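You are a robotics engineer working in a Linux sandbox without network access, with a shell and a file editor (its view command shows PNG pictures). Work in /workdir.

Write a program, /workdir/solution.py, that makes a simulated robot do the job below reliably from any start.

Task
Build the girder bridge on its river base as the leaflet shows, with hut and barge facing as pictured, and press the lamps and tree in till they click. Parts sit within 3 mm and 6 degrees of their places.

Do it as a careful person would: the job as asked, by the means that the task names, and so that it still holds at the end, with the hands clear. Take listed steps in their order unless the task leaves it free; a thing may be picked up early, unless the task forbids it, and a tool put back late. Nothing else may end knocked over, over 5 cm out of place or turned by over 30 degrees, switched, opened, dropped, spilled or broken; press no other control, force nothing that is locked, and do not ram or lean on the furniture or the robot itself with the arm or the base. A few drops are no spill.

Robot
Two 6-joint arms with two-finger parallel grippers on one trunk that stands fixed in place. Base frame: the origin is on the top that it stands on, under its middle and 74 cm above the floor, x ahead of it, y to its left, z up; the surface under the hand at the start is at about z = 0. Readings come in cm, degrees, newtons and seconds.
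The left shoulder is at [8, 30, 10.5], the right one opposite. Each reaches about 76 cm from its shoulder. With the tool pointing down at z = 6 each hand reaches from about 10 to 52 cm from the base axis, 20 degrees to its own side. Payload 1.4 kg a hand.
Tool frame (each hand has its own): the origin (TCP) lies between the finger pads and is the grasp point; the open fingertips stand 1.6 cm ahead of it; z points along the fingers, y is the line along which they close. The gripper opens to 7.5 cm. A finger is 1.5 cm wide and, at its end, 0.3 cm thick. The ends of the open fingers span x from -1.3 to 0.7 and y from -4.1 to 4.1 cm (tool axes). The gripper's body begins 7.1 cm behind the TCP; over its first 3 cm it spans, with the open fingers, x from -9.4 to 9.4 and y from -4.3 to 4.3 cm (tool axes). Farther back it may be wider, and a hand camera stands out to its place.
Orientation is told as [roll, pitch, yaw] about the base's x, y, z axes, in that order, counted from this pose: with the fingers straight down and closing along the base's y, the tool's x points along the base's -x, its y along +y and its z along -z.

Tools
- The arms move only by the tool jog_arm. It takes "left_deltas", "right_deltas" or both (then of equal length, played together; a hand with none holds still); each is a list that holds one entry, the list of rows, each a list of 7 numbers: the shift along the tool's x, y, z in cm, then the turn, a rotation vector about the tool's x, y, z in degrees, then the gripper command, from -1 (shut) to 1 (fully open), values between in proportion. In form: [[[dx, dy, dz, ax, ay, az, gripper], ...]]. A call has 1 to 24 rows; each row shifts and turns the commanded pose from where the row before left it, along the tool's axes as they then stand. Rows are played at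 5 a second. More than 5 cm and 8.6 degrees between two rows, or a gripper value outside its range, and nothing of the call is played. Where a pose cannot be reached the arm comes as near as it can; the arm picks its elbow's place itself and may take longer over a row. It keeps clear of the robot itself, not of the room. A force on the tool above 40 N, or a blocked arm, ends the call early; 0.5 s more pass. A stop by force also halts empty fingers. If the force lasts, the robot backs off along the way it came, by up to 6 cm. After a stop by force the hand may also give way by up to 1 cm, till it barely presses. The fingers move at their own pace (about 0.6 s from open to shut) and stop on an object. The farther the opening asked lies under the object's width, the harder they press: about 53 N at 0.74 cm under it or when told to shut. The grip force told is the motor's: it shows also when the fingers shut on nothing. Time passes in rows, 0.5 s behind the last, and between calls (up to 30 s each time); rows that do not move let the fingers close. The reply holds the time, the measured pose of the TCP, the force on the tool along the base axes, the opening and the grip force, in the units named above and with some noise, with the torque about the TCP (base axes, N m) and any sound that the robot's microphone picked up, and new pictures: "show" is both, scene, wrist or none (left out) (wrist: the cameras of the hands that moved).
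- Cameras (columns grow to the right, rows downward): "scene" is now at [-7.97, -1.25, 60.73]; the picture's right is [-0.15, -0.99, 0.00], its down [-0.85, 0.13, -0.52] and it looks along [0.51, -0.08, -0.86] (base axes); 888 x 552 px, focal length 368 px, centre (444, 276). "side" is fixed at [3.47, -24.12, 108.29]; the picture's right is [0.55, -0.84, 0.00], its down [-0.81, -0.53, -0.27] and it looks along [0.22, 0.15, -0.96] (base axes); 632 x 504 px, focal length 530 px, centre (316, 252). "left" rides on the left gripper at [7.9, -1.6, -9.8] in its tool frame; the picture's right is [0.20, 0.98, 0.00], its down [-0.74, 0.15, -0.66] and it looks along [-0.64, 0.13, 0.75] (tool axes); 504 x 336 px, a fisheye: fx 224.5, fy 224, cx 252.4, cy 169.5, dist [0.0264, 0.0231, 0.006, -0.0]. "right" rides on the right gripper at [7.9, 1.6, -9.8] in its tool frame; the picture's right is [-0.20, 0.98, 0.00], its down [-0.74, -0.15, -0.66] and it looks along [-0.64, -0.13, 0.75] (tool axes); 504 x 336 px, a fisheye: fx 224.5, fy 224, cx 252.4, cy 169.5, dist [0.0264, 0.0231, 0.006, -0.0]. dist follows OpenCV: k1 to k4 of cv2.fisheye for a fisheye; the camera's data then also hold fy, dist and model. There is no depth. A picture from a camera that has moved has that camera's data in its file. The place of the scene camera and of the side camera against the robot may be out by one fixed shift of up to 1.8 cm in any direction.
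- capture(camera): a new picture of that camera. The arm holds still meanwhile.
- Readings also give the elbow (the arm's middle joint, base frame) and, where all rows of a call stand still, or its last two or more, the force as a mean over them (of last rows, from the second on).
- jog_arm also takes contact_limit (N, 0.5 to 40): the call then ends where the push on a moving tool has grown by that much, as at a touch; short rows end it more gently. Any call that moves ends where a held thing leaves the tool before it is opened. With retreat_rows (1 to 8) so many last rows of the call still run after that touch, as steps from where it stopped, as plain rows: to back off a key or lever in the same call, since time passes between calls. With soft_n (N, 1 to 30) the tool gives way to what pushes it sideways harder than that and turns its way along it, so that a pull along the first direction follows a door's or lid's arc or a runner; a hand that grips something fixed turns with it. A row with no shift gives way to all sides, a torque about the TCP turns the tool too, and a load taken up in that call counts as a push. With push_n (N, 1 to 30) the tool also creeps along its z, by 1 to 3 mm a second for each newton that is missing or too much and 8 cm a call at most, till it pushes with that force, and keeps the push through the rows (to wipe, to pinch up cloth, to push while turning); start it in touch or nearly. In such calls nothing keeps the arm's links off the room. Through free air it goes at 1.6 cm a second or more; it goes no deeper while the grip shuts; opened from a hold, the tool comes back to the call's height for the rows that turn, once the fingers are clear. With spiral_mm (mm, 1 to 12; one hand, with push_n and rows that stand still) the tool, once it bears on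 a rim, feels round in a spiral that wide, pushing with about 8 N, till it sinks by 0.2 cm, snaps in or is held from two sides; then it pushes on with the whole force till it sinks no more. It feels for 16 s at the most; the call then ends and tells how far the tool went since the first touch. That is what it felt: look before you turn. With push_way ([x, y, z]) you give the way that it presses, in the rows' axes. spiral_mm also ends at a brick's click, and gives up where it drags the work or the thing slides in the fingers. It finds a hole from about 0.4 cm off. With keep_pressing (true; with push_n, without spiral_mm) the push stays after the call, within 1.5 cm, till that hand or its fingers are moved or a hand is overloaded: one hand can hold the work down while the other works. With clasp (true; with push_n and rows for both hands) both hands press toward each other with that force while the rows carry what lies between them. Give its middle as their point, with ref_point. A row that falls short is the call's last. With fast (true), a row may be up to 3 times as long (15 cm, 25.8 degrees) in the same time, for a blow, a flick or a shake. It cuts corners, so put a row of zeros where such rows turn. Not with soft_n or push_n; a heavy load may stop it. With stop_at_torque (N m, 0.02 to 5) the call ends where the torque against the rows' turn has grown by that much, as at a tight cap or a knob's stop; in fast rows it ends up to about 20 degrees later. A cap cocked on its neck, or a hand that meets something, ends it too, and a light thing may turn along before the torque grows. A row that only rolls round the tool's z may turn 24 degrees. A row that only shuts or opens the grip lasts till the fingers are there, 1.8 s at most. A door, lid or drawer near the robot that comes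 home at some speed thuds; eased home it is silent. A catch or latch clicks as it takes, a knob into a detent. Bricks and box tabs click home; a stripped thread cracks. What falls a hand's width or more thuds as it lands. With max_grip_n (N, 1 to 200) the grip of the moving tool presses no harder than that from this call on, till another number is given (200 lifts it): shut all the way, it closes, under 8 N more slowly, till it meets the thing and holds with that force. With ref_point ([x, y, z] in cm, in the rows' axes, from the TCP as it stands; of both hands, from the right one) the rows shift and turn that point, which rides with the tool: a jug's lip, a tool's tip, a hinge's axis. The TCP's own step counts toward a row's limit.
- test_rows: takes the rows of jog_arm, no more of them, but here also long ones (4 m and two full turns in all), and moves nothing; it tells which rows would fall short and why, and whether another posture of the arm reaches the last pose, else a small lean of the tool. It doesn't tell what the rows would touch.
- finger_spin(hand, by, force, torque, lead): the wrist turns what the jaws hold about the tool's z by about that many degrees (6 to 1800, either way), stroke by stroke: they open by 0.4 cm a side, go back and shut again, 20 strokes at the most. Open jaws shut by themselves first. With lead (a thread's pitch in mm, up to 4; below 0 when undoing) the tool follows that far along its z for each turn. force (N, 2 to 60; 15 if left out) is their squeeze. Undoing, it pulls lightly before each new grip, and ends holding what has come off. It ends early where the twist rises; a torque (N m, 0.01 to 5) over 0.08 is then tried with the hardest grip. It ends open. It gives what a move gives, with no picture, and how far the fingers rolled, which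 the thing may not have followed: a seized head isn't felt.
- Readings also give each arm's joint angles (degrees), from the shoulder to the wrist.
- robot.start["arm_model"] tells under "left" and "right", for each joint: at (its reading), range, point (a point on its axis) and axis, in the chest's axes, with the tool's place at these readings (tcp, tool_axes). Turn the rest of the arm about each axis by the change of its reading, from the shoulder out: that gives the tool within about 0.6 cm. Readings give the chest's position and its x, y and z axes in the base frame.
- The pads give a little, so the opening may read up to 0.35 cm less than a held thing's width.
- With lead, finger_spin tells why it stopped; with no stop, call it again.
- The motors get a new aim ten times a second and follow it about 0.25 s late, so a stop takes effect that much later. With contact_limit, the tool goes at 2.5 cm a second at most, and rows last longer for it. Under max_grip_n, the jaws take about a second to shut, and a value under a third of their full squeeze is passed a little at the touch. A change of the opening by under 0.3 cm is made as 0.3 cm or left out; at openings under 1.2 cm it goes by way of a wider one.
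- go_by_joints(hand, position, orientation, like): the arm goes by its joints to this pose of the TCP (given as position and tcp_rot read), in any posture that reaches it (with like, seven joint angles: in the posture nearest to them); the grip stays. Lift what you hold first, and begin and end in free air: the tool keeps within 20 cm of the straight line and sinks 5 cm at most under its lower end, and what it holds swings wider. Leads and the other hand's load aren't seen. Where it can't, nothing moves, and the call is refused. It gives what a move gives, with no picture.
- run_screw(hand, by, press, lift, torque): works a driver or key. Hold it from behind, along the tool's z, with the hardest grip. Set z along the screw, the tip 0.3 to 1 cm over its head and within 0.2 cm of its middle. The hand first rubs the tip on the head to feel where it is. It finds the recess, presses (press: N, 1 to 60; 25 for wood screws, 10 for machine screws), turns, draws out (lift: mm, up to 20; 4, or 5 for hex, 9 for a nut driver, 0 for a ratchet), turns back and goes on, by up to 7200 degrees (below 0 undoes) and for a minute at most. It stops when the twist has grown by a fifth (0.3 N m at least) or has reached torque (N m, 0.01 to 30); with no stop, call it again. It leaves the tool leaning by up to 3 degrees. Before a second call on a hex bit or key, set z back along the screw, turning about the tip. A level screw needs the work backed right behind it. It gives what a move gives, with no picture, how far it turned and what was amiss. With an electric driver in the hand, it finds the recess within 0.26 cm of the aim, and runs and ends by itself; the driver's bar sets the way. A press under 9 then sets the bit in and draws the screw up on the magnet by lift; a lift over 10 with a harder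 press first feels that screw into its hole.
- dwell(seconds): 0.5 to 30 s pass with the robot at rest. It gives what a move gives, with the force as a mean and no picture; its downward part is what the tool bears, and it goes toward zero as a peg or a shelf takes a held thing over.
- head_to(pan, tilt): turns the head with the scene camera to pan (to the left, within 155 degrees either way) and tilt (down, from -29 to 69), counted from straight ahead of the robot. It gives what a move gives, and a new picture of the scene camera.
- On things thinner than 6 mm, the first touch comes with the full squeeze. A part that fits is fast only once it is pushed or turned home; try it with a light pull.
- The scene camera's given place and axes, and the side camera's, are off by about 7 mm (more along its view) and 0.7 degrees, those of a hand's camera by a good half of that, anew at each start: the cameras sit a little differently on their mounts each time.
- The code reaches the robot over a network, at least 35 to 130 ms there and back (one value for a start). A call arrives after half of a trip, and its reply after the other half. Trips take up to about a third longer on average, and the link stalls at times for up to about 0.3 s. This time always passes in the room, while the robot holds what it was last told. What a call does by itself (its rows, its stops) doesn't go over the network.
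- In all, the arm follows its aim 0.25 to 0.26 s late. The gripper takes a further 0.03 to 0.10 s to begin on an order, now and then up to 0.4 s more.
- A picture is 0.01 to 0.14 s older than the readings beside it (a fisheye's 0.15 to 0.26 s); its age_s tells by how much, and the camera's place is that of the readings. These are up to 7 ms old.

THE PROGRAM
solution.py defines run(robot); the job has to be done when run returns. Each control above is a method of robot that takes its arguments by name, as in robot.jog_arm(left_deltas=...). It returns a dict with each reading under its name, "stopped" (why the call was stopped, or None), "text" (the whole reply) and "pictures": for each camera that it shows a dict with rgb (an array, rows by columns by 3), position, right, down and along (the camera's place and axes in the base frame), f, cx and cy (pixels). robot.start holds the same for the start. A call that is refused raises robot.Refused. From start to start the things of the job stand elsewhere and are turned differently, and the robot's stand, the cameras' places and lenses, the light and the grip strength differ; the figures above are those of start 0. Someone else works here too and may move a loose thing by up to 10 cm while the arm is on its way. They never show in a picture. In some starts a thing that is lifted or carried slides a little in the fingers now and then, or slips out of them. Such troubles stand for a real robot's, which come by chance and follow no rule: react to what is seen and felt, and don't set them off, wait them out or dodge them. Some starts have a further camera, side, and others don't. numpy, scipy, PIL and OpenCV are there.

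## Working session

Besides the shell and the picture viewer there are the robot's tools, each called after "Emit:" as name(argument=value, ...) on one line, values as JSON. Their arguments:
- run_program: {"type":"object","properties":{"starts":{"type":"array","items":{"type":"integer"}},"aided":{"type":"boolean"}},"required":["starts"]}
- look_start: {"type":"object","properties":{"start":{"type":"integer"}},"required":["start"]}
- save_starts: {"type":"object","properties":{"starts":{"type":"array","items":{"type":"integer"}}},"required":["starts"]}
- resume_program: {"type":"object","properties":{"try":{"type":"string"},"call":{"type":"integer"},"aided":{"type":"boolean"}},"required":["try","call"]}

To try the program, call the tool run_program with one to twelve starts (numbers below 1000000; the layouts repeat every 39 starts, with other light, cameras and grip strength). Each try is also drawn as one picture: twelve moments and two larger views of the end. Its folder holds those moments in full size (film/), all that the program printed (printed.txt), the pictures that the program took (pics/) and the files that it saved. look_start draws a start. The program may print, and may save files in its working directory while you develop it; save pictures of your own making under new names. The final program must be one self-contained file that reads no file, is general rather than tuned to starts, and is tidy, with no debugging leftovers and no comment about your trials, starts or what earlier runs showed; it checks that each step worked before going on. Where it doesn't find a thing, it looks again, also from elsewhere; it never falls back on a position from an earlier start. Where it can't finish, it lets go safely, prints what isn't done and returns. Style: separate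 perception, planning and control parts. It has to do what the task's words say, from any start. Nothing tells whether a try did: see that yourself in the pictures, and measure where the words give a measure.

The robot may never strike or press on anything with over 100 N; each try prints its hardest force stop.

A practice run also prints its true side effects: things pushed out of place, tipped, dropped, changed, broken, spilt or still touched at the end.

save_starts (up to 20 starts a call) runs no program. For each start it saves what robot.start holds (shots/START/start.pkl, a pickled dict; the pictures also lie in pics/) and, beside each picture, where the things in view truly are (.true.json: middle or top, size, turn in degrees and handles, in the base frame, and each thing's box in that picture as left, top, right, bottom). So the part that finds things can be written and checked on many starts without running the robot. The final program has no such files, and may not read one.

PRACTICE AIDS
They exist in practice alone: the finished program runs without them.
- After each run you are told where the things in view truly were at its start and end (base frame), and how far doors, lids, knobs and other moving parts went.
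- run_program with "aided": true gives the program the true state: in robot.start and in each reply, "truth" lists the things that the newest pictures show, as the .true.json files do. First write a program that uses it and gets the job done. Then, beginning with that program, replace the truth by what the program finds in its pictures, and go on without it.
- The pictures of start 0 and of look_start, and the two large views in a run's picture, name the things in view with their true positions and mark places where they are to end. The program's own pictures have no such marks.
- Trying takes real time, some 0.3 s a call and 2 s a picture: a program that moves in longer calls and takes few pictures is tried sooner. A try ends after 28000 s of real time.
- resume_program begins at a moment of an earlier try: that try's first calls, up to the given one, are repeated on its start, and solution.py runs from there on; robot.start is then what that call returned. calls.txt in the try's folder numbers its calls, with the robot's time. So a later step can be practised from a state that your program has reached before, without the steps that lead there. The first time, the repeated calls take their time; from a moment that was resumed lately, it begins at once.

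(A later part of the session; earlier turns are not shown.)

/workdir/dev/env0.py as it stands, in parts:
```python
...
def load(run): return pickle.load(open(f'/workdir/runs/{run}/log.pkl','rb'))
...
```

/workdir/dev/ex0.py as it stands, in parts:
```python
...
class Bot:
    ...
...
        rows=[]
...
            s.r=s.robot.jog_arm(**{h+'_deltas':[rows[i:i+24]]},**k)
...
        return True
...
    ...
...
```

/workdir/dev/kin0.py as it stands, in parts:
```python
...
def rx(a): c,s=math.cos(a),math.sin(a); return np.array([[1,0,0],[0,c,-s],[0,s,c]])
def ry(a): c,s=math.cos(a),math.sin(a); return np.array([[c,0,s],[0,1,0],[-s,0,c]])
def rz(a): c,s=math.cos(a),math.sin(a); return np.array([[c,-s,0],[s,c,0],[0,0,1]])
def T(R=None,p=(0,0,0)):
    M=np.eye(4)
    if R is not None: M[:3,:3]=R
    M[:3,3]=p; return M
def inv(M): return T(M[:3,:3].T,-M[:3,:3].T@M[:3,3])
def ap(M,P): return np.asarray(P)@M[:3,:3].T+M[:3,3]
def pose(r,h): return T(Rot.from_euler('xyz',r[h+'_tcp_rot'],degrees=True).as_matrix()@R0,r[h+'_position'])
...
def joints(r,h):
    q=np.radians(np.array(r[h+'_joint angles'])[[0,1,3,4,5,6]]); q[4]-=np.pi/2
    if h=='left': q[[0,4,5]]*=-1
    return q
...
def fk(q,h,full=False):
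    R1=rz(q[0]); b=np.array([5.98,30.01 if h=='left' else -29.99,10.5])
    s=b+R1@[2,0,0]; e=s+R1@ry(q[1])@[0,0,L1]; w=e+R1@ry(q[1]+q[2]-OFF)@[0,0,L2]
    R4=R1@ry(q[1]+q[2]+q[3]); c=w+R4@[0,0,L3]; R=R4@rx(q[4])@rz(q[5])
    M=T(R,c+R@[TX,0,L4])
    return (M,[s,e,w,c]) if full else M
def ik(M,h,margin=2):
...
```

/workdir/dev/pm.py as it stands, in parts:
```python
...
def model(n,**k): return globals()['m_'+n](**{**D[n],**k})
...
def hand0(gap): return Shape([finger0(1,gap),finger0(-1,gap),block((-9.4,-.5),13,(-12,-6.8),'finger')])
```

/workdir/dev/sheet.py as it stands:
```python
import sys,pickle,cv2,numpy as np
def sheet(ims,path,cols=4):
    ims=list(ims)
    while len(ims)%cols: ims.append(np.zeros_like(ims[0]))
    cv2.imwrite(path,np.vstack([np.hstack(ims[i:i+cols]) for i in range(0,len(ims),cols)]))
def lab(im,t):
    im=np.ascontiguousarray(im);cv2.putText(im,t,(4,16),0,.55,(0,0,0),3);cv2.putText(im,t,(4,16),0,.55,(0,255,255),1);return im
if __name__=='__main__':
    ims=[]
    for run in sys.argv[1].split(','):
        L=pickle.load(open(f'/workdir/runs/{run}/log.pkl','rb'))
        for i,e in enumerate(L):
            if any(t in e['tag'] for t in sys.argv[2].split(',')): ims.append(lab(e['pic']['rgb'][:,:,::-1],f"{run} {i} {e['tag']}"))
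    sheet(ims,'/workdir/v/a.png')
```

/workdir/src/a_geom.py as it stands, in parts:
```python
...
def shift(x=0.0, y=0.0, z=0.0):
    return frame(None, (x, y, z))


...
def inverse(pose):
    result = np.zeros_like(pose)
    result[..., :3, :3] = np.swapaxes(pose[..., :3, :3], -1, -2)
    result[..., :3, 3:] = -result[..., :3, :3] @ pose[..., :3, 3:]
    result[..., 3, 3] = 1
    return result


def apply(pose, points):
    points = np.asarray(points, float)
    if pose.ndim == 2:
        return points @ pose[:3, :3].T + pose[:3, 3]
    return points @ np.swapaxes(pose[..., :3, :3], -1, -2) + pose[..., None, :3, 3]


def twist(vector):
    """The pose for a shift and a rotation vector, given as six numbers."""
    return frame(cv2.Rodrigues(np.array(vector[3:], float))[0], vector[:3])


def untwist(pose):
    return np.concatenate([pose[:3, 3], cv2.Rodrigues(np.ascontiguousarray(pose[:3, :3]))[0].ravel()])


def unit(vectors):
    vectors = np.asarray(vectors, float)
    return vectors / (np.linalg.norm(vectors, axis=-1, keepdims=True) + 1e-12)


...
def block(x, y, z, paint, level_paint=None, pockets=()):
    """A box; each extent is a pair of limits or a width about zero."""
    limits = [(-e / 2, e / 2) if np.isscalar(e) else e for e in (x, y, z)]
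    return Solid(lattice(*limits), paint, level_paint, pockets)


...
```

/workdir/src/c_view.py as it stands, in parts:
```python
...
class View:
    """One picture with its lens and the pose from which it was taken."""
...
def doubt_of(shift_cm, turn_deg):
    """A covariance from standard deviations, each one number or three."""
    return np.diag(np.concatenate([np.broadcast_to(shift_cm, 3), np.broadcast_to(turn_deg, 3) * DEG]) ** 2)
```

```bash
cd /workdir && cat dev/pm.py dev/env0.py dev/ba.py dev/kin0.py
```

```text
# parametric models for measuring
PAINTS = dict(wall=((190,183,170),(170,163,150)), table=((150,155,142),(60,60,55)), board=((220,180,110),(70,45,20)),
 grass=((125,155,65),(40,55,20)), water=((65,130,155),(30,50,60)), sand=((195,170,125),(70,60,40)), black=((45,43,42),(14,12,10)), plywood=((205,180,135),(70,60,40)),
 brass=((220,170,50),(130,80,15)), ring=((150,110,30),(100,70,15)), beech=((190,130,75),(80,40,18)), concrete=((205,197,185),(105,95,78)), granite=((115,110,100),(48,42,32)),
 stone=((190,165,120),(95,75,45)), ballast=((135,125,112),(60,55,45)), sleeper=((58,42,35),(20,14,10)), rail=((200,190,165),(70,55,35)), brick=((170,100,80),(62,25,15)),
 steel=((135,130,122),(25,22,18)), green=((62,120,65),(12,42,16)), blue=((50,90,170),(8,20,60)), slate=((85,85,95),(22,20,20)), planks=((215,195,140),(125,100,55)),
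 yellow=((225,175,35),(140,85,8)), white=((230,225,215),(140,130,115)), fir=((75,125,60),(14,36,12)), bark=((90,50,30),(35,15,8)), glass=((200,180,110),(130,110,60)),
 paper=((235,230,220),(215,210,200)), finger=((52,50,48),(26,24,22)), shell=((230,225,220),(190,185,180)), plate=((85,83,82),(30,30,30)))
PAINT={n:i for i,n in enumerate(PAINTS)}
COLOURS=np.array(list(PAINTS.values()),np.float32)
D=dict(base=dict(top=2.65,L=40,W=15,ax=2.8,ay=17.3,al=5.68,aw=4.48,fy=5.5,fl=5.68,fw=3.08,hx=-4.5,hy=16.5,hl=3.48,hw=2.48,bx=-4.5,bl=5.28,bw=2.28,dep=.72,hdep=.72,bdep=.72,lx=-4.8,ly=11.2,tx=-4.5,ty=-16.8,rr=.7,hr=.35,bz=.9,ch=.0))
def m_base(top,L,W,ax,ay,al,aw,fy,fl,fw,hx,hy,hl,hw,bx,bl,bw,dep,hdep,bdep,lx,ly,tx,ty,rr,hr,bz,ch):
    def so(x,y,a,b,d): return Solid(np.vstack([lattice(about(x,a),about(y,b),[top-d]),lattice(about(x,a+ch),about(y,b+ch),[top+.003])]),'black','plywood')
    S=[block(W,(9,L/2),(bz,top),'black','grass',[so(ax,ay,al,aw,dep),so(hx,hy,hw,hl,hdep)]),block(W,(-L/2,-9),(bz,top),'black','grass',[so(ax,-ay,al,aw,dep)]),
       block(W,18,(bz,top),'black','water',[so(ax,fy,fl,fw,dep),so(ax,-fy,fl,fw,dep),so(bx,0,bw,bl,bdep)])]
    for at in((lx,ly),(lx,-ly),(tx,ty)): S+=[lathe([(rr,top-.1),(rr,top+.01)],'ring',at),lathe([(hr,top-.1),(hr,top+.02)],'black',at)]
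    sh=Shape(S)
    sh.keep=~np.all(np.abs(np.abs(sh.edges[:,:,1])-9)<1e-6,axis=1)|(np.abs(sh.edges[:,0,1]-sh.edges[:,1,1])>1)
    sh.edges,sh.edge_normals=sh.edges[sh.keep],sh.edge_normals[sh.keep]
    return sh
D['board']=dict(x0=-21.3,x1=9.7,y0=-42,y1=42,z=.9)
def m_board(x0,x1,y0,y1,z): return Shape([block((x0,x1),(y0,y1),(0,z),'board')])
TABLE=Shape([block((-60,32),(-150,55),(-2,0),'table')])
def model(n,**k): return globals()['m_'+n](**{**D[n],**k})
def finger0(s,gap):
    g=gap/2
    return Solid([(x,s*y,z) for x,y,z in[(-.3,g,1.6),(.3,g,1.6),(0,g+.3,1.6),(-7,g,-6),(-1.5,g,-6),(-7,g+3,-6),(-1.5,g+3,-5),(-1.5,g+3,-7.5)]],'finger')
def hand0(gap): return Shape([finger0(1,gap),finger0(-1,gap),block((-9.4,-.5),13,(-12,-6.8),'finger')])
import sys;sys.path.insert(0,'/workdir/dev')
for f in('src/a_geom.py','dev/pm.py','src/c_view.py'): exec(compile(open('/workdir/'+f).read(),'/workdir/'+f,'exec'))
import pickle,time,kin0
from sheet import sheet,lab
np.set_printoptions(precision=3,suppress=True,linewidth=200)
def load(run): return pickle.load(open(f'/workdir/runs/{run}/log.pkl','rb'))
def render(v,bodies):
    px=np.stack(np.meshgrid(np.arange(v.size[0]),np.arange(v.size[1])),-1).astype(float)
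    n,o,p,u=cast(bodies,v.eye,v.rays(px).reshape(-1,3));return shade(p,u).reshape(*px.shape[:2],3).astype('u1')
def overlay(v,edges,z=1,im=None):
    if im is None: im=cv2.resize(v.rgb[:,:,::-1],None,fx=z,fy=z,interpolation=cv2.INTER_CUBIC)
    for e in edges:
        if not e.count: continue
        off,tr=e.peaks(np.zeros(6))
        for p,t in zip(e.pixels,tr): cv2.circle(im,tuple(np.round(((p+.5)*z-.5)*16).astype(int)),16,(0,255,0) if t>.35 else (0,0,255),-1,cv2.LINE_AA,4)
    return im
from env0 import *
def adjust(name,groups,free,iters=6,levels=None,sd=.3,most=600,verbose=True):
    """groups: list of dict(pose,guess,doubt,sights)"""
    P=D[name];p0=np.array([P[k] for k in free],float)
    for it in range(iters):
        lev=levels[it] if levels else 1
        S=model(name);dE=[(model(name,**{k:P[k]+1e-3}).edges-S.edges)/1e-3 for k in free]
        n=len(free);H=np.eye(n)/sd**2;g=(p0-np.array([P[k] for k in free]))/sd**2;back=[];qs=[]
        for G in groups:
            A=np.zeros((6+n,6+n));b=np.zeros(6+n);st=np.linalg.inv(G['doubt']);A[:6,:6]=st;b[:6]=st@untwist(inverse(G['pose'])@G['guess']);G['edges']=[]
            for v,oth in G['sights']:
                e=Edges(v,S,G['pose'],oth,lev,most);G['edges'].append(e)
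                if not e.count: continue
                J=np.hstack([e.jacobian,np.array([np.sum(e.jacobian[:,:3]*(d[e.source,0]*(1-e.share[:,None])+d[e.source,1]*e.share[:,None]),1) for d in dE]).T])
                off,tr=e.peaks(np.zeros(6));w=tr*e.weight/.25;A+=(J.T*w)@J;b+=(J.T*w)@off;qs.append(np.average(tr,weights=e.weight))
            Ai=np.linalg.inv(A[:6,:6]);H+=A[6:,6:]-A[6:,:6]@Ai@A[:6,6:];g+=b[6:]-A[6:,:6]@Ai@b[:6];back.append((Ai,A[:6,6:],b[:6]))
        dp=np.linalg.solve(H,g)
        for k,d in zip(free,dp): P[k]+=d
        for G,(Ai,B,b) in zip(groups,back): G['pose']=G['pose']@twist(Ai@(b-B@dp))
    if verbose: print(name,'q %.3f'%np.mean(qs),', '.join(f'{k}={P[k]:.3f}({s*1000:.0f})' for k,s in zip(free,np.sqrt(np.diag(np.linalg.inv(H))))))
import numpy as np, math
from scipy.spatial.transform import Rotation as Rot
R0=np.diag([-1.,1,-1])
def rx(a): c,s=math.cos(a),math.sin(a); return np.array([[1,0,0],[0,c,-s],[0,s,c]])
def ry(a): c,s=math.cos(a),math.sin(a); return np.array([[c,0,s],[0,1,0],[-s,0,c]])
def rz(a): c,s=math.cos(a),math.sin(a); return np.array([[c,-s,0],[s,c,0],[0,0,1]])
def T(R=None,p=(0,0,0)):
    M=np.eye(4)
    if R is not None: M[:3,:3]=R
    M[:3,3]=p; return M
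def inv(M): return T(M[:3,:3].T,-M[:3,:3].T@M[:3,3])
def ap(M,P): return np.asarray(P)@M[:3,:3].T+M[:3,3]
def pose(r,h): return T(Rot.from_euler('xyz',r[h+'_tcp_rot'],degrees=True).as_matrix()@R0,r[h+'_position'])
def campose(p):
    R=np.array([p['right'],p['down'],p['along']]).T; u,_,v=np.linalg.svd(R); return T(u@v,p['position'])
def joints(r,h):
    q=np.radians(np.array(r[h+'_joint angles'])[[0,1,3,4,5,6]]); q[4]-=np.pi/2
    if h=='left': q[[0,4,5]]*=-1
    return q
L1,L2,OFF,L3,L4,TX=26.4,math.hypot(24.5,6),math.atan2(6,24.5),7.4,16.63,4.4
def lim(h):
    lo=np.radians([-148,-88,30,-88,-88,-118.]);hi=np.radians([173,118,175,88,88,118.])
    if h=='left': lo[0],hi[0]=-hi[0],-lo[0]
    return lo,hi
def fk(q,h,full=False):
    R1=rz(q[0]); b=np.array([5.98,30.01 if h=='left' else -29.99,10.5])
    s=b+R1@[2,0,0]; e=s+R1@ry(q[1])@[0,0,L1]; w=e+R1@ry(q[1]+q[2]-OFF)@[0,0,L2]
    R4=R1@ry(q[1]+q[2]+q[3]); c=w+R4@[0,0,L3]; R=R4@rx(q[4])@rz(q[5])
    M=T(R,c+R@[TX,0,L4])
    return (M,[s,e,w,c]) if full else M
def ik(M,h,margin=2):
    R=M[:3,:3]; c=M[:3,3]-R@[TX,0,L4]-[5.98,30.01 if h=='left' else -29.99,10.5]
    q1=math.atan2(c[1],c[0]); Rl=rz(-q1)@R; z=Rl[:,2]
    q5=-math.asin(np.clip(z[1],-1,1)); phi=math.atan2(z[0],z[2])%(2*np.pi)
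    A=(ry(phi)@rx(q5)).T@Rl; q6=math.atan2(A[1,0],A[0,0])
    r=math.hypot(c[0],c[1])-2-L3*math.sin(phi); zz=c[2]-L3*math.cos(phi)
    k=(r*r+zz*zz-L1*L1-L2*L2)/(2*L1*L2)
    if abs(k)>0.99: return None
    e=math.acos(k); q2=math.atan2(r,zz)-math.atan2(L2*math.sin(e),L1+L2*k)
    q=np.array([q1,q2,e+OFF,phi-q2-e-OFF,q5,q6]); lo,hi=lim(h); m=np.radians(margin)
    return q if np.all(q>lo+m) and np.all(q<hi-m) else None
```

```bash
cd /workdir && cat dev/ex0.py dev/run2.py dev/t3.py dev/t4.py dev/sheet.py dev/crops.py
```

```text
import pickle,time
CAM={'left':T(Rot.from_rotvec([-34.36,-27.96,74.69],degrees=True).as_matrix(),[7.87,-1.63,-9.81]),'right':T(Rot.from_rotvec([-29.52,-36.22,96.8],degrees=True).as_matrix(),[7.88,1.63,-9.74])}
def grid(xs,ys,zs): return np.array(np.meshgrid(xs,ys,zs)).reshape(3,-1).T
HP=np.vstack([grid([-1.3,.7],[-4.1,4.1],[1.6,0]),grid([-3,1],[-4.5,4.5],[-2,-4]),grid([-6,-2,1],[-6,6],[-6]),grid(np.linspace(-9.4,0,4),np.linspace(-6,6,5),[-7.1,-10]),grid([3,6,9.6],[-3.5,0,3.5],[-7.8,-12.5])])
class W: boxes=[];other={}
def box(c,s,R=None): W.boxes.append((np.array(c,float),np.array(s)/2,np.eye(3) if R is None else R))
def body(q,h):
    M,(s,e,w,c)=fk(q,h,True)
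    P=[ap(M,HP)];r=[np.zeros(len(HP))]
    for a,b,n,rad in((s+.6*(e-s),e,3,5),(e,w,6,6),(w,c,3,4.5),(c,ap(M,[-4.4,0,-11]),3,4)):
        P.append(np.linspace(a,b,n));r.append(np.full(n,rad))
    return np.vstack(P),np.concatenate(r)
def clear(q,h):
    P,r=body(q,h)
    C=np.array([b[0] for b in W.boxes]);S=np.array([b[1] for b in W.boxes]);R=np.array([b[2] for b in W.boxes])
    D=np.abs((P[None]-C[:,None])@R)-S[:,None]
    d=np.linalg.norm(np.maximum(D,0),axis=2)+np.minimum(D.max(2),0)-r
    Po,ro=W.other[h]
    return min(d.min(),(np.linalg.norm(P[:,None]-Po,axis=2)-r[:,None]-ro).min()-1)
def free(a,b,h,m):
    n=int(np.abs(a-b).max()/.03)+2
    return all(clear(q,h)>m for q in np.linspace(a,b,n))
rng=np.random.default_rng(0)
def plan(a,b,h,m=1.6):
    m=min(m,clear(a,h)-.1,clear(b,h)-.1)
    if free(a,b,h,m): return [a,b]
    lo,hi=lim(h)
    for i in range(60):
        u=np.array([0,-1,-.6,.3,0,0])*rng.uniform(.1,.45)
        p=[a,np.clip(a+u+rng.normal(0,.004*i,6),lo+.05,hi-.05),np.clip(b+u+rng.normal(0,.004*i,6),lo+.05,hi-.05),b]
        if all(free(x,y,h,m) for x,y in zip(p,p[1:])): return p
class Bot:
    def __init__(s,robot): s.robot=robot;s.r=robot.start;s.g={'left':1,'right':1};s.log=[]
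    def sync(s):
        W.other={'left':body(joints(s.r,'right'),'right'),'right':body(joints(s.r,'left'),'left')}
    def rows(s,h,Ms,**k):
        rows=[]
        for A,B in zip(Ms,Ms[1:]):
            D=inv(A)@B;rows.append([*map(float,D[:3,3]),*map(float,Rot.from_matrix(D[:3,:3]).as_rotvec(degrees=True)),s.g[h]])
        for i in range(0,len(rows),24):
            s.r=s.robot.jog_arm(**{h+'_deltas':[rows[i:i+24]]},**k)
            if s.r['stopped']: print('STOP',s.r['stopped']);return False
        return True
    def goq(s,h,q,sp=2.):
        s.sync();p=plan(joints(s.r,h),q,h)
        if p is None: print('no path');return False
        Q=np.vstack([np.linspace(a,b,200) for a,b in zip(p,p[1:])]);F=[fk(x,h) for x in Q]
        c=np.r_[0,np.cumsum([max(np.linalg.norm(A[:3,3]-B[:3,3])/4,np.degrees(Rot.from_matrix(A[:3,:3].T@B[:3,:3]).magnitude())/8) for A,B in zip(F,F[1:])])]
        n=int(c[-1]/sp*1.3)+2;u=np.linspace(0,1,n+1);u=.5*u+.25*(1-np.cos(np.pi*u))
        Ms=[fk(np.array([np.interp(x*c[-1],c,Q[:,j]) for j in range(6)]),h) for x in u]
        t=time.time();t0=s.r['time_s'];ok=s.rows(h,Ms,fast=True)
        print(h,n,'rows',round(s.r['time_s']-t0,1),round(time.time()-t,1),'err',np.round(pose(s.r,h)[:3,3]-Ms[-1][:3,3],2),np.round(np.degrees(joints(s.r,h)-q),1),s.r[h+'_ft_force'])
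        return ok
    def shot(s,cam,tag=''):
        r=s.robot.capture(camera=cam)
        s.log.append(dict(cam=cam,tag=tag,pic=r['pictures'][cam],r={k:v for k,v in s.r.items() if k not in('pictures','truth')},truth=r.get('truth')))
    def save(s): pickle.dump(s.log,open('log.pkl','wb'))
def world(truth,extra=()):
    g=np.array(min([t['centre'] for t in truth if 'girder' in t['name']]));g[2]=0
    W.boxes=[];box([30,0,-4],[300,300,10]);box(g+[15.5,-36,1.3],[16,40,2.6]);box(g+[3,-10,5.5],[10,3,11])
    box(g+[25+4.5+5,-36,15],[10,43,40],ry(.27));box([0,0,10],[14,14,20]);box([-6,0,40],[16,10,80]);box([90,0,0],[20,300,300])
    for y in(30,-30): box([6,y,6],[11,11,12])
    for t in truth:
        s=np.array(t['size']) if t['tilt']<30 else np.array([max(t['size'])]*2+[5.6])
        box(t['centre'],s+(1.5 if t['tilt']>3 else 0),rz(np.radians(t['yaw'])))
    for c,s in extra: box(c,s)
    return g
def views(h,c,dist,n,m=2.0,tries=2500,row=(-32,-12),col=20,elmin=15):
    out=[]
    for i in range(tries):
        az,el=rng.uniform(-np.pi,np.pi),np.radians(rng.uniform(elmin,88));d=np.array([np.cos(az)*np.cos(el),np.sin(az)*np.cos(el),np.sin(el)])
        z=-d;x=np.cross(z,rng.normal(size=3));x/=np.linalg.norm(x)
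        R=np.array([x,np.cross(z,x),z]).T@rx(np.radians(rng.uniform(*row)))@ry(np.radians(rng.uniform(-col,col)))
        dd=rng.uniform(*dist);q=ik(T(R,c+d*dd)@inv(CAM[h]),h,4)
        if q is not None and clear(q,h)>m: out.append((dd,d,q))
        if len(out)>70: break
    if not out: return []
    out.sort(key=lambda o:o[0]);ch=[out[0]]
    while len(ch)<n: ch.append(max(out,key=lambda o:min(np.linalg.norm(o[1]-k[1]) for k in ch)-.04*o[0]))
    return [o[2] for o in ch]
def tour(b,h,V):
    V=list(V)
    while V:
        q0=joints(b.r,h);i=min(range(len(V)),key=lambda i:np.abs((V[i][1]-q0)*[1.5,1,1,1,1,1]).sum());tag,q=V.pop(i)
        if b.goq(h,q): b.shot(h,tag)
def run(robot):
    t0=time.time();print('wall',t0)
    b=Bot(robot);tr=robot.start['truth']
    g=np.array(min([t['centre'] for t in tr if 'girder' in t['name']]));g[2]=0
    world(tr,[(g+[0,0,4.5],[200,200,9])])
    P={'left':np.radians([75,-10,80,70,0,0]),'right':np.radians([-75,-10,80,70,0,0])}
    h='left' if g[1]>34 else 'right';o='right' if h=='left' else 'left'
    b.goq(o,P[o]);b.goq(h,P[h]);b.shot('scene');b.sync()
    c=g+[16.5,-35.2,2.6]
    V=[]
    for dy in(-10,0,10): V+=views(h,c+[0,dy,0],(20,28),7,elmin=35,tries=6000)
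    def sees(q):
        p=ap(inv(fk(q,h)@CAM[h]),c);return abs(math.atan2(p[0],p[2]))<.75 and -.65<math.atan2(p[1],p[2])<-.05 and clear(q,h)>1.5 and np.all(q>lim(h)[0]+.05) and np.all(q<lim(h)[1]-.05)
    def span(q,j):
        out=[]
        for s in(-1,1):
            k=0
            while k<30 and sees(q+np.eye(6)[j]*s*(k+1)*.03): k+=1
            out.append(s*k*.03)
        return out
    qs=max(V,key=lambda q:np.prod([np.diff(span(q,j))[0] for j in range(6)]))
    while V:
        q0=joints(b.r,h);i=min(range(len(V)),key=lambda i:np.abs(V[i]-q0).sum());q=V.pop(i)
        if b.goq(h,q):
            if len(V)%3==0: b.shot(h,'early')
            b.r=robot.dwell(seconds=.7);b.shot(h,'base')
    for j in range(6):
        a=np.linspace(*span(qs,j),6)
        for d in list(a)+list(a[-2:0:-1]):
            b.goq(h,qs+np.eye(6)[j]*d,1.5);b.r=robot.dwell(seconds=.5);b.shot(h,f'sweep{j}')
    b.goq(h,qs)
    for gr in(.5,0,-.5,-1): b.g[h]=gr;b.rows(h,[np.eye(4)]*3);b.shot(h,'grip')
    b.save()
    print('wall',time.time(),time.time()-t0);print(' \n'*900)
from ba import *
from scipy.optimize import least_squares
B=model('base');BO=model('board')
data={}
for run,ky in(('004_start1',5),('004_start5',25)):
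    L=load(run);K=shift(42.2,ky,0);data[run]=[]
    for i,e in enumerate(L):
        h=e['cam']
        if h not in HANDS: continue
        v=View(e['pic']);tp=kin0.pose(e['r'],h)
        if np.linalg.norm(v.eye-K[:3,3])>38: continue
        oth=[(TABLE,K@shift(z=-1.5)),(BO,K@shift(z=-1.5)),(hand0(7.5),tp)]
        f=max((Fit(B,K,doubt_of(.7,3),[(v,oth)],(5,3,1.7,1,1,1)) for k in range(2)),key=lambda f:f.quality)
        if f.quality>.42 and f.support>250:
            data[run].append(dict(i=i,h=h,CK=inverse(v.pose)@f.pose,info=f.information,q=kin0.joints(e['r'],h),tp=tp,cp=v.pose,K=K,F=e['r'][h+'_ft_force'],M=e['r'][h+'_moment'],qprev=kin0.joints(L[i-1]['r'],h)))
    print(run,[sum(d['h']==h for d in data[run]) for h in HANDS])
    for h in HANDS:
        X=np.array([untwist(inverse(d['tp'])@d['cp']) for d in data[run] if d['h']==h]);print(h,X.mean(0)*[1,1,1,57.2958,57.2958,57.2958],X.std(0)*[1,1,1,57,57,57])
        X=np.array([untwist(inverse(d['tp'])@kin0.fk(d['q'],h)) for d in data[run] if d['h']==h]);print(h,X.mean(0)*[1,1,1,57,57,57],X.std(0)*[1,1,1,57,57,57])
pickle.dump(data,open('cal.pkl','wb'))
from ba import *
from scipy.optimize import least_squares
data=pickle.load(open('cal.pkl','rb'))
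def grav(q,h):
    M,(s,e,w,c)=kin0.fk(q,h,True);R1=kin0.rz(q[0]);R4=R1@kin0.ry(q[1:4].sum())
    ms=[((s+e)/2,1.2),((e+w)/2,1.),(w*.7+c*.3,.45),(c,.4),(apply(M,[-4,0,-10]),.8)]
    ax=[(s,R1[:,1],0),(e,R1[:,1],1),(w,R1[:,1],2),(c,R4[:,0],3),(c,M[:3,2],4)]
    return np.array([0]+[sum(np.cross(p-o,[0,0,-m*.098])@a for p,m in ms[k:]) for o,a,k in ax])
for terms in (['off','cam'],['off','cam','sag'],['off','cam','sag','base'],['off','cam','sag','gain'],['off','cam','sag','play'],['off','cam','sag','dir'],['off','cam','sag','base','gain','play']):
  print(terms)
  for run,Ds in data.items():
    for h in HANDS:
        Dh=[d for d in Ds if d['h']==h];X=twist(np.mean([untwist(inverse(d['tp'])@d['cp']) for d in Dh],0))
        for d in Dh: d['qc']=kin0.ik(d['cp']@inverse(X),h,-5);d['g']=grav(d['qc'],h);d['W']=np.linalg.cholesky(np.linalg.inv(np.linalg.inv(d['info'])*2+doubt_of(.05,.15))).T
        def res(x,raw=False):
            p={t:np.zeros(6) for t in('off','cam','sag','base','gain','play','dir')};p.update(zip(terms,x[3:].reshape(-1,6)));r=[]
            for d in Dh:
                q=d['qc'];q=q+DEG*(p['off']+p['sag']*d['g']+p['gain']*q+p['play']*np.tanh(d['g']/.1)+p['dir']*np.sign(q-d['qprev']))
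                C=twist(p['base']*[1,1,1,DEG,DEG,DEG])@kin0.fk(q,h)@twist(p['cam']*[1,1,1,DEG,DEG,DEG])@X
                Kk=d['K']@shift(*x[:3])
                r.append(untwist(X@inverse(C)@Kk@inverse(d['CK'])@inverse(X))/[1,1,1,DEG,DEG,DEG] if raw else d['W']@untwist(inverse(Kk)@C@d['CK']))
            return np.array(r) if raw else np.concatenate(r+[x/2])
        s=least_squares(res,np.zeros(3+6*len(terms)),loss='soft_l1',f_scale=2)
        print(' ',run,h,len(Dh),'cost %.0f'%s.cost,'rms',1.48*np.median(np.abs(res(s.x,True)),0),'kit',s.x[:3])
        if len(terms) in(3,6): print('     ',*[f'{t} {np.round(a,2)}' for t,a in zip(terms,s.x[3:].reshape(-1,6))])
import sys,pickle,cv2,numpy as np
def sheet(ims,path,cols=4):
    ims=list(ims)
    while len(ims)%cols: ims.append(np.zeros_like(ims[0]))
    cv2.imwrite(path,np.vstack([np.hstack(ims[i:i+cols]) for i in range(0,len(ims),cols)]))
def lab(im,t):
    im=np.ascontiguousarray(im);cv2.putText(im,t,(4,16),0,.55,(0,0,0),3);cv2.putText(im,t,(4,16),0,.55,(0,255,255),1);return im
if __name__=='__main__':
    ims=[]
    for run in sys.argv[1].split(','):
        L=pickle.load(open(f'/workdir/runs/{run}/log.pkl','rb'))
        for i,e in enumerate(L):
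            if any(t in e['tag'] for t in sys.argv[2].split(',')): ims.append(lab(e['pic']['rgb'][:,:,::-1],f"{run} {i} {e['tag']}"))
    sheet(ims,'/workdir/v/a.png')
import sys;sys.path.insert(0,'/workdir/dev')
from sheet import *
ims=[]
for run in sys.argv[1].split(','):
    L=pickle.load(open(f'/workdir/runs/{run}/log.pkl','rb'))
    for i,e in enumerate(L):
        if any(t in e['tag'] for t in sys.argv[2].split(',')): ims.append(lab(cv2.resize(e['pic']['rgb'][:190,100:404,::-1][::-1,::-1],None,fx=1.6,fy=1.6,interpolation=cv2.INTER_CUBIC),f"{run[-1]} {i} {e['tag']}"))
sheet(ims,'/workdir/v/'+sys.argv[3]+'.png')
```

```bash
cd /workdir/dev && cat > t5.py <<'E'
from ba import *
B=model('base');BO=model('board')
data={}
for s,ky in((1,5),(4,-10),(8,15),(20,-5),(26,25),(36,-15)):
    run=f'005_start{s}'
    L=load(run);K=shift(42.2,ky,0);data[run]=[]
    for i,e in enumerate(L):
        h=e['cam']
        if h not in HANDS: continue
        v=View(e['pic']);tp=kin0.pose(e['r'],h)
        oth=[(TABLE,K@shift(z=-1.5)),(BO,K@shift(z=-1.5)),(hand0(e['r'][h+'_finger_gap']),tp)]
        f=max((Fit(B,K,doubt_of(.9,3),[(v,oth)],(5,3,1.7,1,1,1)) for k in range(3)),key=lambda f:f.quality)
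        data[run].append(dict(i=i,h=h,tag=e['tag'],qual=f.quality,sup=f.support,CK=inverse(v.pose)@f.pose,info=f.information,q=kin0.joints(e['r'],h),tp=tp,cp=v.pose,K=K,F=e['r'][h+'_ft_force'],M=e['r'][h+'_moment'],qprev=kin0.joints(L[i-1]['r'],h)))
    print(run,len(data[run]),np.round([d['qual'] for d in data[run]],2))
pickle.dump(data,open('cal2.pkl','wb'))
E
time python t5.py
```

```text
005_start1 92 [0.57 0.67 0.66 0.68 0.62 0.58 0.41 0.42 0.53 0.5  0.61 0.61 0.6  0.67 0.62 0.61 0.52 0.61 0.53 0.54 0.59 0.56 0.62 0.6  0.61 0.52 0.59 0.59 0.59 0.58 0.65 0.56 0.56 0.57 0.56 0.56 0.65 0.58 0.62
 0.65 0.58 0.6  0.62 0.63 0.62 0.59 0.59 0.64 0.54 0.56 0.59 0.59 0.63 0.62 0.64 0.6  0.58 0.56 0.59 0.62 0.62 0.63 0.64 0.62 0.64 0.64 0.61 0.62 0.63 0.64 0.66 0.68 0.71 0.72 0.7  0.67 0.66 0.64
 0.61 0.65 0.61 0.63 0.62 0.61 0.62 0.63 0.62 0.65 0.62 0.63 0.62 0.64]
005_start4 92 [0.65 0.6  0.64 0.65 0.63 0.71 0.7  0.71 0.66 0.62 0.61 0.62 0.53 0.57 0.64 0.64 0.54 0.66 0.64 0.65 0.63 0.59 0.56 0.56 0.54 0.57 0.65 0.64 0.49 0.55 0.58 0.59 0.57 0.57 0.57 0.58 0.57 0.52 0.74
 0.68 0.68 0.57 0.59 0.57 0.56 0.56 0.67 0.7  0.59 0.55 0.56 0.58 0.57 0.59 0.57 0.6  0.55 0.55 0.57 0.6  0.62 0.58 0.58 0.56 0.55 0.59 0.62 0.61 0.6  0.56 0.55 0.54 0.53 0.55 0.53 0.53 0.55 0.57
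 0.58 0.53 0.59 0.59 0.63 0.69 0.64 0.58 0.58 0.52 0.56 0.57 0.58 0.58]
005_start8 92 [0.53 0.62 0.58 0.58 0.67 0.71 0.64 0.64 0.62 0.64 0.61 0.61 0.63 0.62 0.59 0.6  0.46 0.61 0.58 0.58 0.59 0.58 0.64 0.63 0.42 0.56 0.64 0.64 0.64 0.67 0.6  0.61 0.58 0.52 0.58 0.59 0.6  0.66 0.68
 0.65 0.66 0.6  0.59 0.6  0.6  0.61 0.66 0.65 0.63 0.63 0.64 0.61 0.63 0.61 0.62 0.61 0.65 0.62 0.64 0.64 0.62 0.63 0.61 0.62 0.61 0.63 0.61 0.64 0.58 0.6  0.61 0.64 0.64 0.71 0.66 0.64 0.61 0.6
 0.55 0.58 0.62 0.6  0.63 0.62 0.62 0.6  0.62 0.58 0.6  0.61 0.61 0.6 ]
005_start20 92 [0.57 0.64 0.66 0.65 0.65 0.55 0.51 0.5  0.62 0.55 0.6  0.59 0.62 0.53 0.66 0.66 0.57 0.5  0.57 0.6  0.53 0.68 0.67 0.68 0.7  0.66 0.55 0.54 0.51 0.62 0.59 0.52 0.52 0.56 0.5  0.52 0.6  0.61 0.67
 0.66 0.58 0.52 0.55 0.59 0.56 0.51 0.56 0.68 0.43 0.43 0.47 0.5  0.61 0.58 0.6  0.48 0.46 0.44 0.51 0.54 0.65 0.6  0.58 0.53 0.59 0.58 0.65 0.52 0.51 0.51 0.56 0.6  0.59 0.62 0.64 0.59 0.57 0.52
 0.61 0.55 0.58 0.58 0.61 0.62 0.61 0.58 0.57 0.55 0.59 0.56 0.55 0.57]
005_start26 92 [0.6  0.63 0.57 0.55 0.54 0.52 0.54 0.55 0.63 0.59 0.58 0.57 0.65 0.6  0.6  0.6  0.6  0.51 0.57 0.57 0.59 0.58 0.63 0.62 0.65 0.59 0.61 0.6  0.5  0.51 0.49 0.51 0.55 0.58 0.56 0.54 0.51 0.52 0.67
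 0.62 0.5  0.49 0.49 0.53 0.51 0.5  0.51 0.63 0.42 0.53 0.56 0.57 0.54 0.57 0.53 0.57 0.56 0.52 0.58 0.54 0.58 0.55 0.51 0.55 0.51 0.56 0.57 0.57 0.58 0.52 0.52 0.48 0.51 0.51 0.5  0.5  0.51 0.56
 0.53 0.54 0.6  0.61 0.59 0.58 0.57 0.58 0.61 0.55 0.53 0.5  0.51 0.53]
005_start36 92 [0.69 0.75 0.6  0.59 0.63 0.49 0.56 0.56 0.63 0.65 0.67 0.68 0.63 0.64 0.61 0.6  0.56 0.56 0.57 0.58 0.64 0.65 0.62 0.63 0.54 0.67 0.65 0.65 0.49 0.51 0.56 0.57 0.59 0.59 0.58 0.56 0.56 0.51 0.64
 0.7  0.67 0.6  0.6  0.58 0.6  0.61 0.67 0.69 0.55 0.56 0.58 0.6  0.6  0.6  0.61 0.61 0.56 0.57 0.55 0.6  0.62 0.61 0.54 0.57 0.53 0.61 0.63 0.59 0.59 0.58 0.54 0.52 0.5  0.5  0.5  0.52 0.54 0.57
 0.53 0.57 0.6  0.58 0.62 0.66 0.62 0.58 0.6  0.55 0.56 0.57 0.58 0.59]
real	1m44.906s
user	1m40.584s
sys	0m4.230s
```

```bash
cd /workdir/dev && cat > t6.py <<'E'
from ba import *
from scipy.optimize import least_squares
data=pickle.load(open('cal2.pkl','rb'))
def grav(q,h):
    M,(s,e,w,c)=kin0.fk(q,h,True);R1=kin0.rz(q[0]);R4=R1@kin0.ry(q[1:4].sum())
    ms=[((s+e)/2,1.2),((e+w)/2,1.),(w*.7+c*.3,.45),(c,.4),(apply(M,[-4,0,-10]),.8)]
    ax=[(s,R1[:,1],0),(e,R1[:,1],1),(w,R1[:,1],2),(c,R4[:,0],3),(c,M[:3,2],4)]
    return np.array([0]+[sum(np.cross(p-o,[0,0,-m*.098])@a for p,m in ms[k:]) for o,a,k in ax])
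def axes(q,h):
    M,(s,e,w,c)=kin0.fk(q,h,True);R1=kin0.rz(q[0]);R4=R1@kin0.ry(q[1:4].sum())
    b=np.array([5.98,30 if h=='left' else -30,10.5])
    return [(b,np.array([0,0,1.])),(s,R1[:,1]),(e,R1[:,1]),(w,R1[:,1]),(c,R4[:,0]),(c,M[:3,2])],(b,s,e,w,c),(R1,R1@kin0.ry(q[1]),R1@kin0.ry(q[1]+q[2]),R4,R4@kin0.rx(q[4]),M[:3,:3])
def rot(o,a): return np.r_[np.cross(o,a),a]*DEG
def tr(a): return np.r_[a,0,0,0]
def Ad(T):
    R=T[:3,:3];p=T[:3,3];S=np.cross(p,R.T).T
    return np.block([[R,S],[np.zeros((3,3)),R]])
def cols(d):
    h=d['h'];q=d['qc'];ax,P,Rs=axes(q,h);J=np.array([rot(*a) for a in ax]);g=grav(q,h);C=d['cp'];I=np.eye(3);K=d['K']
    c=dict(kit=[tr(a) for a in I],off=J,cam=[tr(C[:3,i]) for i in range(3)]+[rot(C[:3,3],C[:3,i]) for i in range(3)],sag=(J*g[:,None])[1:],gain=J*q[:,None],
      dir=J*d['dir'][:,None],play=(J*np.tanh(g/.1)[:,None])[1:],base=[rot(P[0],a) for a in I[:2]],
      len=[tr(unit(P[i+1]-P[i])) for i in range(4)],
      sin=list(J*np.sin(q)[:,None])+list(J*np.cos(q)[:,None]),sin2=list(J*np.sin(2*q)[:,None])+list(J*np.cos(2*q)[:,None]),
      lrot=[rot(ax[min(i+1,5)][0],Rs[i][:,k]) for i in range(5) for k in range(3)],lpos=[tr(Rs[i][:,k]) for i in range(5) for k in range(3)])
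    return {k:np.array(v).T for k,v in c.items()},J.T
for run,Ds in data.items():
    h=Ds[0]['h'];X=twist(np.mean([untwist(inverse(d['tp'])@d['cp']) for d in Ds],0));dr=np.zeros(6);qp=None
    for d in Ds:
        d['qc']=kin0.ik(d['cp']@inverse(X),h,-5);d['X']=X
        if qp is not None: dr=np.clip(dr+(d['qc']-qp)/(.3*DEG),-1,1)
        qp=d['qc'];d['dir']=dr.copy()
        d['c'],d['J']=cols(d);d['y']=untwist(d['K']@inverse(d['cp']@d['CK']))
def solve(Ds,terms,sd=2):
    n=[Ds[0]['c'][t].shape[1] for t in terms];x=np.zeros(sum(n))
    A=[np.hstack([d['c'][t] for t in terms]) for d in Ds];w=np.ones(len(Ds))
    h=Ds[0]['h']
    for it in range(8):
        H=np.eye(len(x))/sd**2;g=-x/sd**2;R=[];RJ=[];chi=[]
        p=dict(zip(terms,np.split(x,np.cumsum(n)[:-1])))
        for i,(d,a) in enumerate(zip(Ds,A)):
            jt=[t for t in terms if t in('off','sag','gain','dir','play','sin','sin2')]
            dq=np.linalg.solve(d['J'],sum(d['c'][t]@p[t] for t in jt))
            rest=sum(d['c'][t]@p[t] for t in terms if t not in jt+['cam'])
            C=twist(rest)@kin0.fk(d['qc']+dq*DEG,h)@d['X']@twist(p['cam']*[1,1,1,DEG,DEG,DEG])
            r=untwist(inverse(C@d['CK'])@d['K']);M=Ad(inverse(d['K']))
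            N=Ad(inverse(d['CK']));W=np.linalg.inv(np.linalg.inv(d['info'])+N@doubt_of(.01,.02)@N.T);c2=r@W@r;w=1/(1+c2/30)
            B=M@a;H+=w*B.T@W@B;g+=w*B.T@W@r;chi.append(c2)
            R.append(untwist(d['X']@inverse(C)@d['K']@inverse(d['CK'])@inverse(d['X']))/[1,1,1,DEG,DEG,DEG]);RJ.append(np.linalg.solve(M@d['J'],r))
        x=x+np.linalg.solve(H,g)
    return p,np.array(R),np.array(RJ),np.array(chi)
if __name__=='__main__':
  b=['kit','off','cam']
  for terms in (b,b+['sag'],b+['sag','base'],b+['sag','gain'],b+['sag','len'],b+['sag','dir'],b+['sag','play'],b+['sag','sin'],b+['sag','lrot'],b+['sag','lpos'],b+['sag','dir','play','gain'],b+['sag','dir','play','lrot','base'],b+['sag','dir','play','lrot','lpos','base','gain']):
    print(terms)
    out=[solve(Ds,terms) for Ds in data.values()]
    print('   chi',np.round([np.median(o[3]) for o in out],1),'rms',np.mean([1.48*np.median(np.abs(o[1]),0) for o in out],0))
E
time python t6.py
```

```text
['kit', 'off', 'cam']
   chi [33.7 33.8 24.1 24.7 28.6 31.1] rms [0.093 0.078 0.059 0.307 0.26  0.171]
['kit', 'off', 'cam', 'sag']
   chi [23.9 31.  19.9 20.  24.  31.6] rms [0.091 0.072 0.055 0.262 0.228 0.163]
['kit', 'off', 'cam', 'sag', 'base']
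   chi [12.4 19.  13.1 14.  15.2 19. ] rms [0.068 0.04  0.038 0.127 0.077 0.112]
['kit', 'off', 'cam', 'sag', 'gain']
   chi [23.3 32.1 19.1 20.5 24.9 31.2] rms [0.089 0.067 0.051 0.235 0.222 0.153]
['kit', 'off', 'cam', 'sag', 'len']
   chi [23.1 31.4 20.4 19.3 23.2 29.7] rms [0.089 0.067 0.055 0.234 0.216 0.155]
['kit', 'off', 'cam', 'sag', 'dir']
   chi [20.  21.4 17.9 16.4 18.4 16.9] rms [0.081 0.068 0.052 0.233 0.209 0.139]
['kit', 'off', 'cam', 'sag', 'play']
   chi [23.  30.5 20.4 21.  23.5 26.5] rms [0.089 0.072 0.053 0.257 0.235 0.164]
['kit', 'off', 'cam', 'sag', 'sin']
   chi [21.7 30.6 18.1 17.2 19.5 27.2] rms [0.085 0.061 0.05  0.211 0.222 0.149]
['kit', 'off', 'cam', 'sag', 'lrot']
   chi [22.3 23.4 20.7 16.6 20.2 25.1] rms [0.078 0.058 0.056 0.203 0.148 0.138]
['kit', 'off', 'cam', 'sag', 'lpos']
   chi [23.  30.6 19.4 18.9 20.5 30.4] rms [0.087 0.064 0.052 0.237 0.211 0.151]
['kit', 'off', 'cam', 'sag', 'dir', 'play', 'gain']
   chi [19.5 19.6 15.4 14.  15.6 16.9] rms [0.078 0.062 0.049 0.218 0.202 0.137]
['kit', 'off', 'cam', 'sag', 'dir', 'play', 'lrot', 'base']
   chi [ 7.6 11.4 10.6 10.9  8.8  9.5] rms [0.053 0.039 0.036 0.117 0.072 0.096]
['kit', 'off', 'cam', 'sag', 'dir', 'play', 'lrot', 'lpos', 'base', 'gain']
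   chi [ 7.7 10.3 10.3  9.8  8.4  9.9] rms [0.051 0.037 0.035 0.111 0.067 0.088]
real	0m28.615s
user	0m28.441s
sys	0m0.086s
```

```bash
cd /workdir/dev && cat > t7.py <<'E'
from t6 import *
b=['kit','off','cam']
for terms in (b+['sag','base','dir'],b+['sag','base','dir','play']):
    out=[solve(Ds,terms) for Ds in data.values()]
    print(terms,'chi',np.round([np.median(o[3]) for o in out],1),'rms',np.mean([1.48*np.median(np.abs(o[1]),0) for o in out],0))
    for t in terms:
        print(t);print(np.array([o[0][t] for o in out]).round(2))
import matplotlib;matplotlib.use('Agg');import matplotlib.pyplot as plt
out=[solve(Ds,b+['sag','base']) for Ds in data.values()]
fig,ax=plt.subplots(6,3,figsize=(20,12))
for k,i in enumerate((0,1,2)):
    for j in range(6):
        Ds=list(data.values())[i]
        ax[j,k].plot(out[i][2][:,j],'.-');ax[j,k].set_ylim(-1,1);ax[j,k].plot([d['dir'][j]*.3 for d in Ds],'r',lw=.5);ax[j,k].grid()
        for m in range(7): ax[j,k].axvline(27.5+10*m,c='k')
plt.tight_layout();plt.savefig('/workdir/v/a.png',dpi=80)
E
time python t7.py
```

```text
['kit', 'off', 'cam', 'sag', 'base', 'dir'] chi [10.3 11.2 12.2 11.3 10.8 13.3] rms [0.056 0.039 0.038 0.122 0.074 0.098]
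kit
[[ 0.4  -0.01 -0.26]
 [-0.47  0.15 -0.01]
 [ 0.42  0.51 -0.13]
 [ 0.62  0.06 -0.18]
 [-0.75 -0.86 -0.21]
 [-0.94  0.01  0.04]]
off
[[-0.26  1.11 -0.36  0.9   0.1   2.22]
 [ 0.56  0.66 -0.46 -1.63  1.69  0.15]
 [ 1.35  0.67 -0.36  0.74  4.67 -0.28]
 [ 0.18  0.29 -0.68  1.19  0.48 -0.86]
 [-0.17  0.7  -0.99 -1.71 -2.6   1.97]
 [-0.04  0.35 -0.89 -2.57 -0.3  -0.37]]
cam
[[ 0.52  0.12  0.43 -0.64 -1.17  1.77]
 [ 0.39 -0.79 -0.36 -0.66  0.03  0.1 ]
 [-0.09 -0.23 -0.11 -0.07  0.2  -0.17]
 [-0.23 -0.09  0.28 -0.18  0.67 -0.48]
 [ 0.59 -0.39  0.01 -0.2  -1.34  1.29]
 [-0.05 -0.13  0.68 -0.06  0.42 -0.11]]
sag
[[0.03 0.03 0.31 0.94 1.02]
 [0.04 0.11 0.26 0.86 0.42]
 [0.03 0.05 0.31 0.8  0.79]
 [0.03 0.13 0.24 1.08 0.07]
 [0.03 0.08 0.18 0.92 3.04]
 [0.05 0.15 0.22 1.23 2.47]]
base
[[ 0.05 -1.47]
 [ 0.07 -1.31]
 [ 0.03 -0.86]
 [ 0.02 -0.78]
 [-0.4  -0.91]
 [ 0.12 -0.97]]
dir
[[-0.04 -0.02 -0.01 -0.01  0.01 -0.01]
 [-0.1  -0.03 -0.01 -0.01 -0.02  0.  ]
 [-0.05 -0.02 -0.01 -0.01 -0.01 -0.03]
 [-0.06 -0.01 -0.01 -0.01  0.01 -0.02]
 [-0.06 -0.   -0.01 -0.    0.03  0.  ]
 [-0.09 -0.02 -0.01 -0.   -0.03 -0.02]]
['kit', 'off', 'cam', 'sag', 'base', 'dir', 'play'] chi [ 8.9 12.1 11.9 11.1  8.6 12.5] rms [0.055 0.04  0.037 0.123 0.075 0.1  ]
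kit
[[ 0.44 -0.02 -0.22]
 [-0.46  0.15  0.03]
 [ 0.44  0.51 -0.11]
 [ 0.6   0.05 -0.12]
 [-0.75 -0.84 -0.11]
 [-0.89  0.03  0.03]]
off
[[-0.29  0.52 -0.07  0.79  0.09  2.21]
 [ 0.58  0.15 -0.07 -1.77  1.69  0.16]
 [ 1.33  0.31 -0.11  0.63  4.68 -0.29]
 [ 0.17  0.09 -0.19  1.04  0.47 -0.86]
 [-0.19  0.33 -0.1  -1.96 -2.59  1.96]
 [-0.04 -0.16 -0.21 -2.68 -0.27 -0.37]]
cam
[[ 0.52  0.1   0.43 -0.67 -1.17  1.76]
 [ 0.39 -0.79 -0.36 -0.66  0.03  0.1 ]
 [-0.09 -0.24 -0.11 -0.09  0.2  -0.18]
 [-0.23 -0.09  0.28 -0.19  0.68 -0.48]
 [ 0.59 -0.39  0.01 -0.2  -1.33  1.28]
 [-0.05 -0.1   0.65 -0.06  0.4  -0.12]]
sag
[[ 0.04  0.01  0.3   0.45  0.08]
 [ 0.04  0.07  0.28  0.54  0.02]
 [ 0.03  0.04  0.3   0.39  0.01]
 [ 0.03  0.08  0.26  1.46  0.  ]
 [ 0.03 -0.02  0.16  0.2   0.  ]
 [ 0.05  0.1   0.22  0.42  0.05]]
base
[[ 0.03 -1.51]
 [ 0.11 -1.38]
 [ 0.03 -0.86]
 [-0.02 -0.74]
 [-0.39 -0.92]
 [ 0.17 -1.06]]
dir
[[-0.05 -0.02 -0.   -0.    0.01 -0.02]
 [-0.1  -0.03 -0.01 -0.01 -0.02  0.  ]
 [-0.05 -0.02 -0.01 -0.01 -0.01 -0.03]
 [-0.06 -0.01 -0.01 -0.01  0.01 -0.02]
 [-0.06 -0.   -0.01 -0.    0.02  0.  ]
 [-0.08 -0.01 -0.01 -0.   -0.02 -0.02]]
play
[[ 0.52 -0.07  0.04  0.16  0.05]
 [ 0.55 -0.07  0.04  0.09  0.11]
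 [ 0.31 -0.11  0.08  0.12  0.16]
 [ 0.25 -0.19  0.05 -0.1  -0.01]
 [ 0.35 -0.1   0.05  0.14  0.23]
 [ 0.5  -0.21  0.03  0.18  0.34]]Traceback (most recent call last):
  File "/workdir/dev/t7.py", line 8, in <module>
    import matplotlib;matplotlib.use('Agg');import matplotlib.pyplot as plt
    ^^^^^^^^^^^^^^^^^
ModuleNotFoundError: No module named 'matplotlib'

real	0m4.772s
user	0m4.644s
sys	0m0.082s
```

```bash
cd /workdir/dev && cat mock0.py && cat > run3.py <<'E'
def pairs(h,o,dirs,qh,qo):
    out=[]
    for c,d,dist in dirs:
        d=np.array(d,float)/np.linalg.norm(d);best=None
        for i in range(4000):
            s=1 if h=='left' else -1
            q=np.radians([-s*rng.uniform(10,45),rng.uniform(-30,20),rng.uniform(60,120),rng.uniform(-40,60),rng.uniform(-50,50),rng.uniform(-110,110)])
            M=fk(q,h);z=-M[:3,:3]@d
            if z[2]>-.1: continue
            x=np.cross(z,rng.normal(size=3));x/=np.linalg.norm(x)
            R=np.array([x,np.cross(z,x),z]).T@rx(np.radians(-14))
            q2=ik(T(R,ap(M,c+d*dist))@inv(CAM[o]),o,4)
            if q2 is None: continue
            cost=np.abs(q-qh).sum()+np.abs(q2-qo).sum()
            if best and cost>best[0]: continue
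            W.other={h:body(q2,o),o:body(q,h)}
            if clear(q,h)>2.5 and clear(q2,o)>2.5: best=(cost,q,q2)
        if best: out.append(best[1:]);qh,qo=best[1:]
        else: print('none',d)
    return out
def run(robot):
    b=Bot(robot);tr=robot.start['truth']
    g=np.array(min([t['centre'] for t in tr if 'girder' in t['name']]));g[2]=0
    world(tr,[(g+[0,0,4.5],[200,200,9])])
    P={'left':np.radians([10,-10,80,30,0,0]),'right':np.radians([-10,-10,80,30,0,0])}
    h='left' if g[1]>34 else 'right';o='right' if h=='left' else 'left'
    b.goq(o,P[o]);b.goq(h,P[h]);box(g+[0,0,6],[200,200,14])
    c=np.array([-1.5,0,-2]);c2=np.array([0,0,-7])
    dirs=[(c,[0,1,0],17),(c2,[0,1,0],27),(c,[.7,.7,.3],19),(c,[1,0,.3],19),(c,[.6,0,.8],19),(c,[0,0,1],19),(c,[-.7,0,.6],19),(c,[-1,0,0],21),(c2,[-1,0,0],28),(c,[-.5,-.7,.4],18),(c,[0,-1,0],17),(c2,[0,-1,0],27),(c2,[1,0,0],28)]
    for q,q2 in pairs(h,o,dirs,P[h],P[o]):
        b.goq(o,P[o]+[-.4 if o=='right' else .4,0,0,0,0,0]);b.g[h]=1
        if b.goq(h,q) and b.goq(o,q2):
            b.shot(o,'open');b.shot('scene','sc');b.g[h]=-1;b.rows(h,[np.eye(4)]*3);b.shot(o,'shut')
    b.save()
E
cat kin0.py ex0.py run3.py > ../solution.py; sed -i "s/^        print(h,n,'rows'.*$//" ../solution.py
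```

```text
import sys,pickle,json,copy;sys.path.insert(0,'/workdir')
from solution import *
import solution
class M:
    def __init__(s,n):
        s.start=pickle.load(open(f'/workdir/shots/{n}/start.pkl','rb'));s.start['truth']=json.load(open(f'/workdir/shots/{n}/pics/000_side.true.json'))['things'];s.r=dict(s.start);s.n=0
        from surv import things; s.start['truth']=things(n); s.start['truth'][7],s.start['truth'][0]=s.start['truth'][0],s.start['truth'][7]
    def jog_arm(s,**k):
        s.r=dict(s.r)
        for h in('left','right'):
            for row in k.get(h+'_deltas',[[]])[0]:
                f=3 if k.get('fast') else 1
                assert np.linalg.norm(row[:3])<5*f and np.linalg.norm(row[3:6])<8.6*f,row
                X=pose(s.r,h)@T(Rot.from_rotvec(row[3:6],degrees=True).as_matrix(),row[:3]);q=ik(X,h,-1);s.r['time_s']+=.2
                if h=='left': q[[0,4,5]]*=-1
                q=np.degrees(q);s.r[h+'_joint angles']=[q[0],q[1],0,q[2],q[3],q[4]+90,q[5]];s.r[h+'_position']=X[:3,3];s.r[h+'_tcp_rot']=Rot.from_matrix(X[:3,:3]@R0).as_euler('xyz',degrees=True)
        s.r['time_s']+=.6
        return s.r
    def capture(s,camera): s.n+=1;return dict(pictures={camera:None},truth=s.start['truth'])
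    def head_to(s,**k): return s.r
import os;os.chdir('/tmp')
m=M(int(sys.argv[1]));run(m);print(m.n,m.r['time_s'])
```

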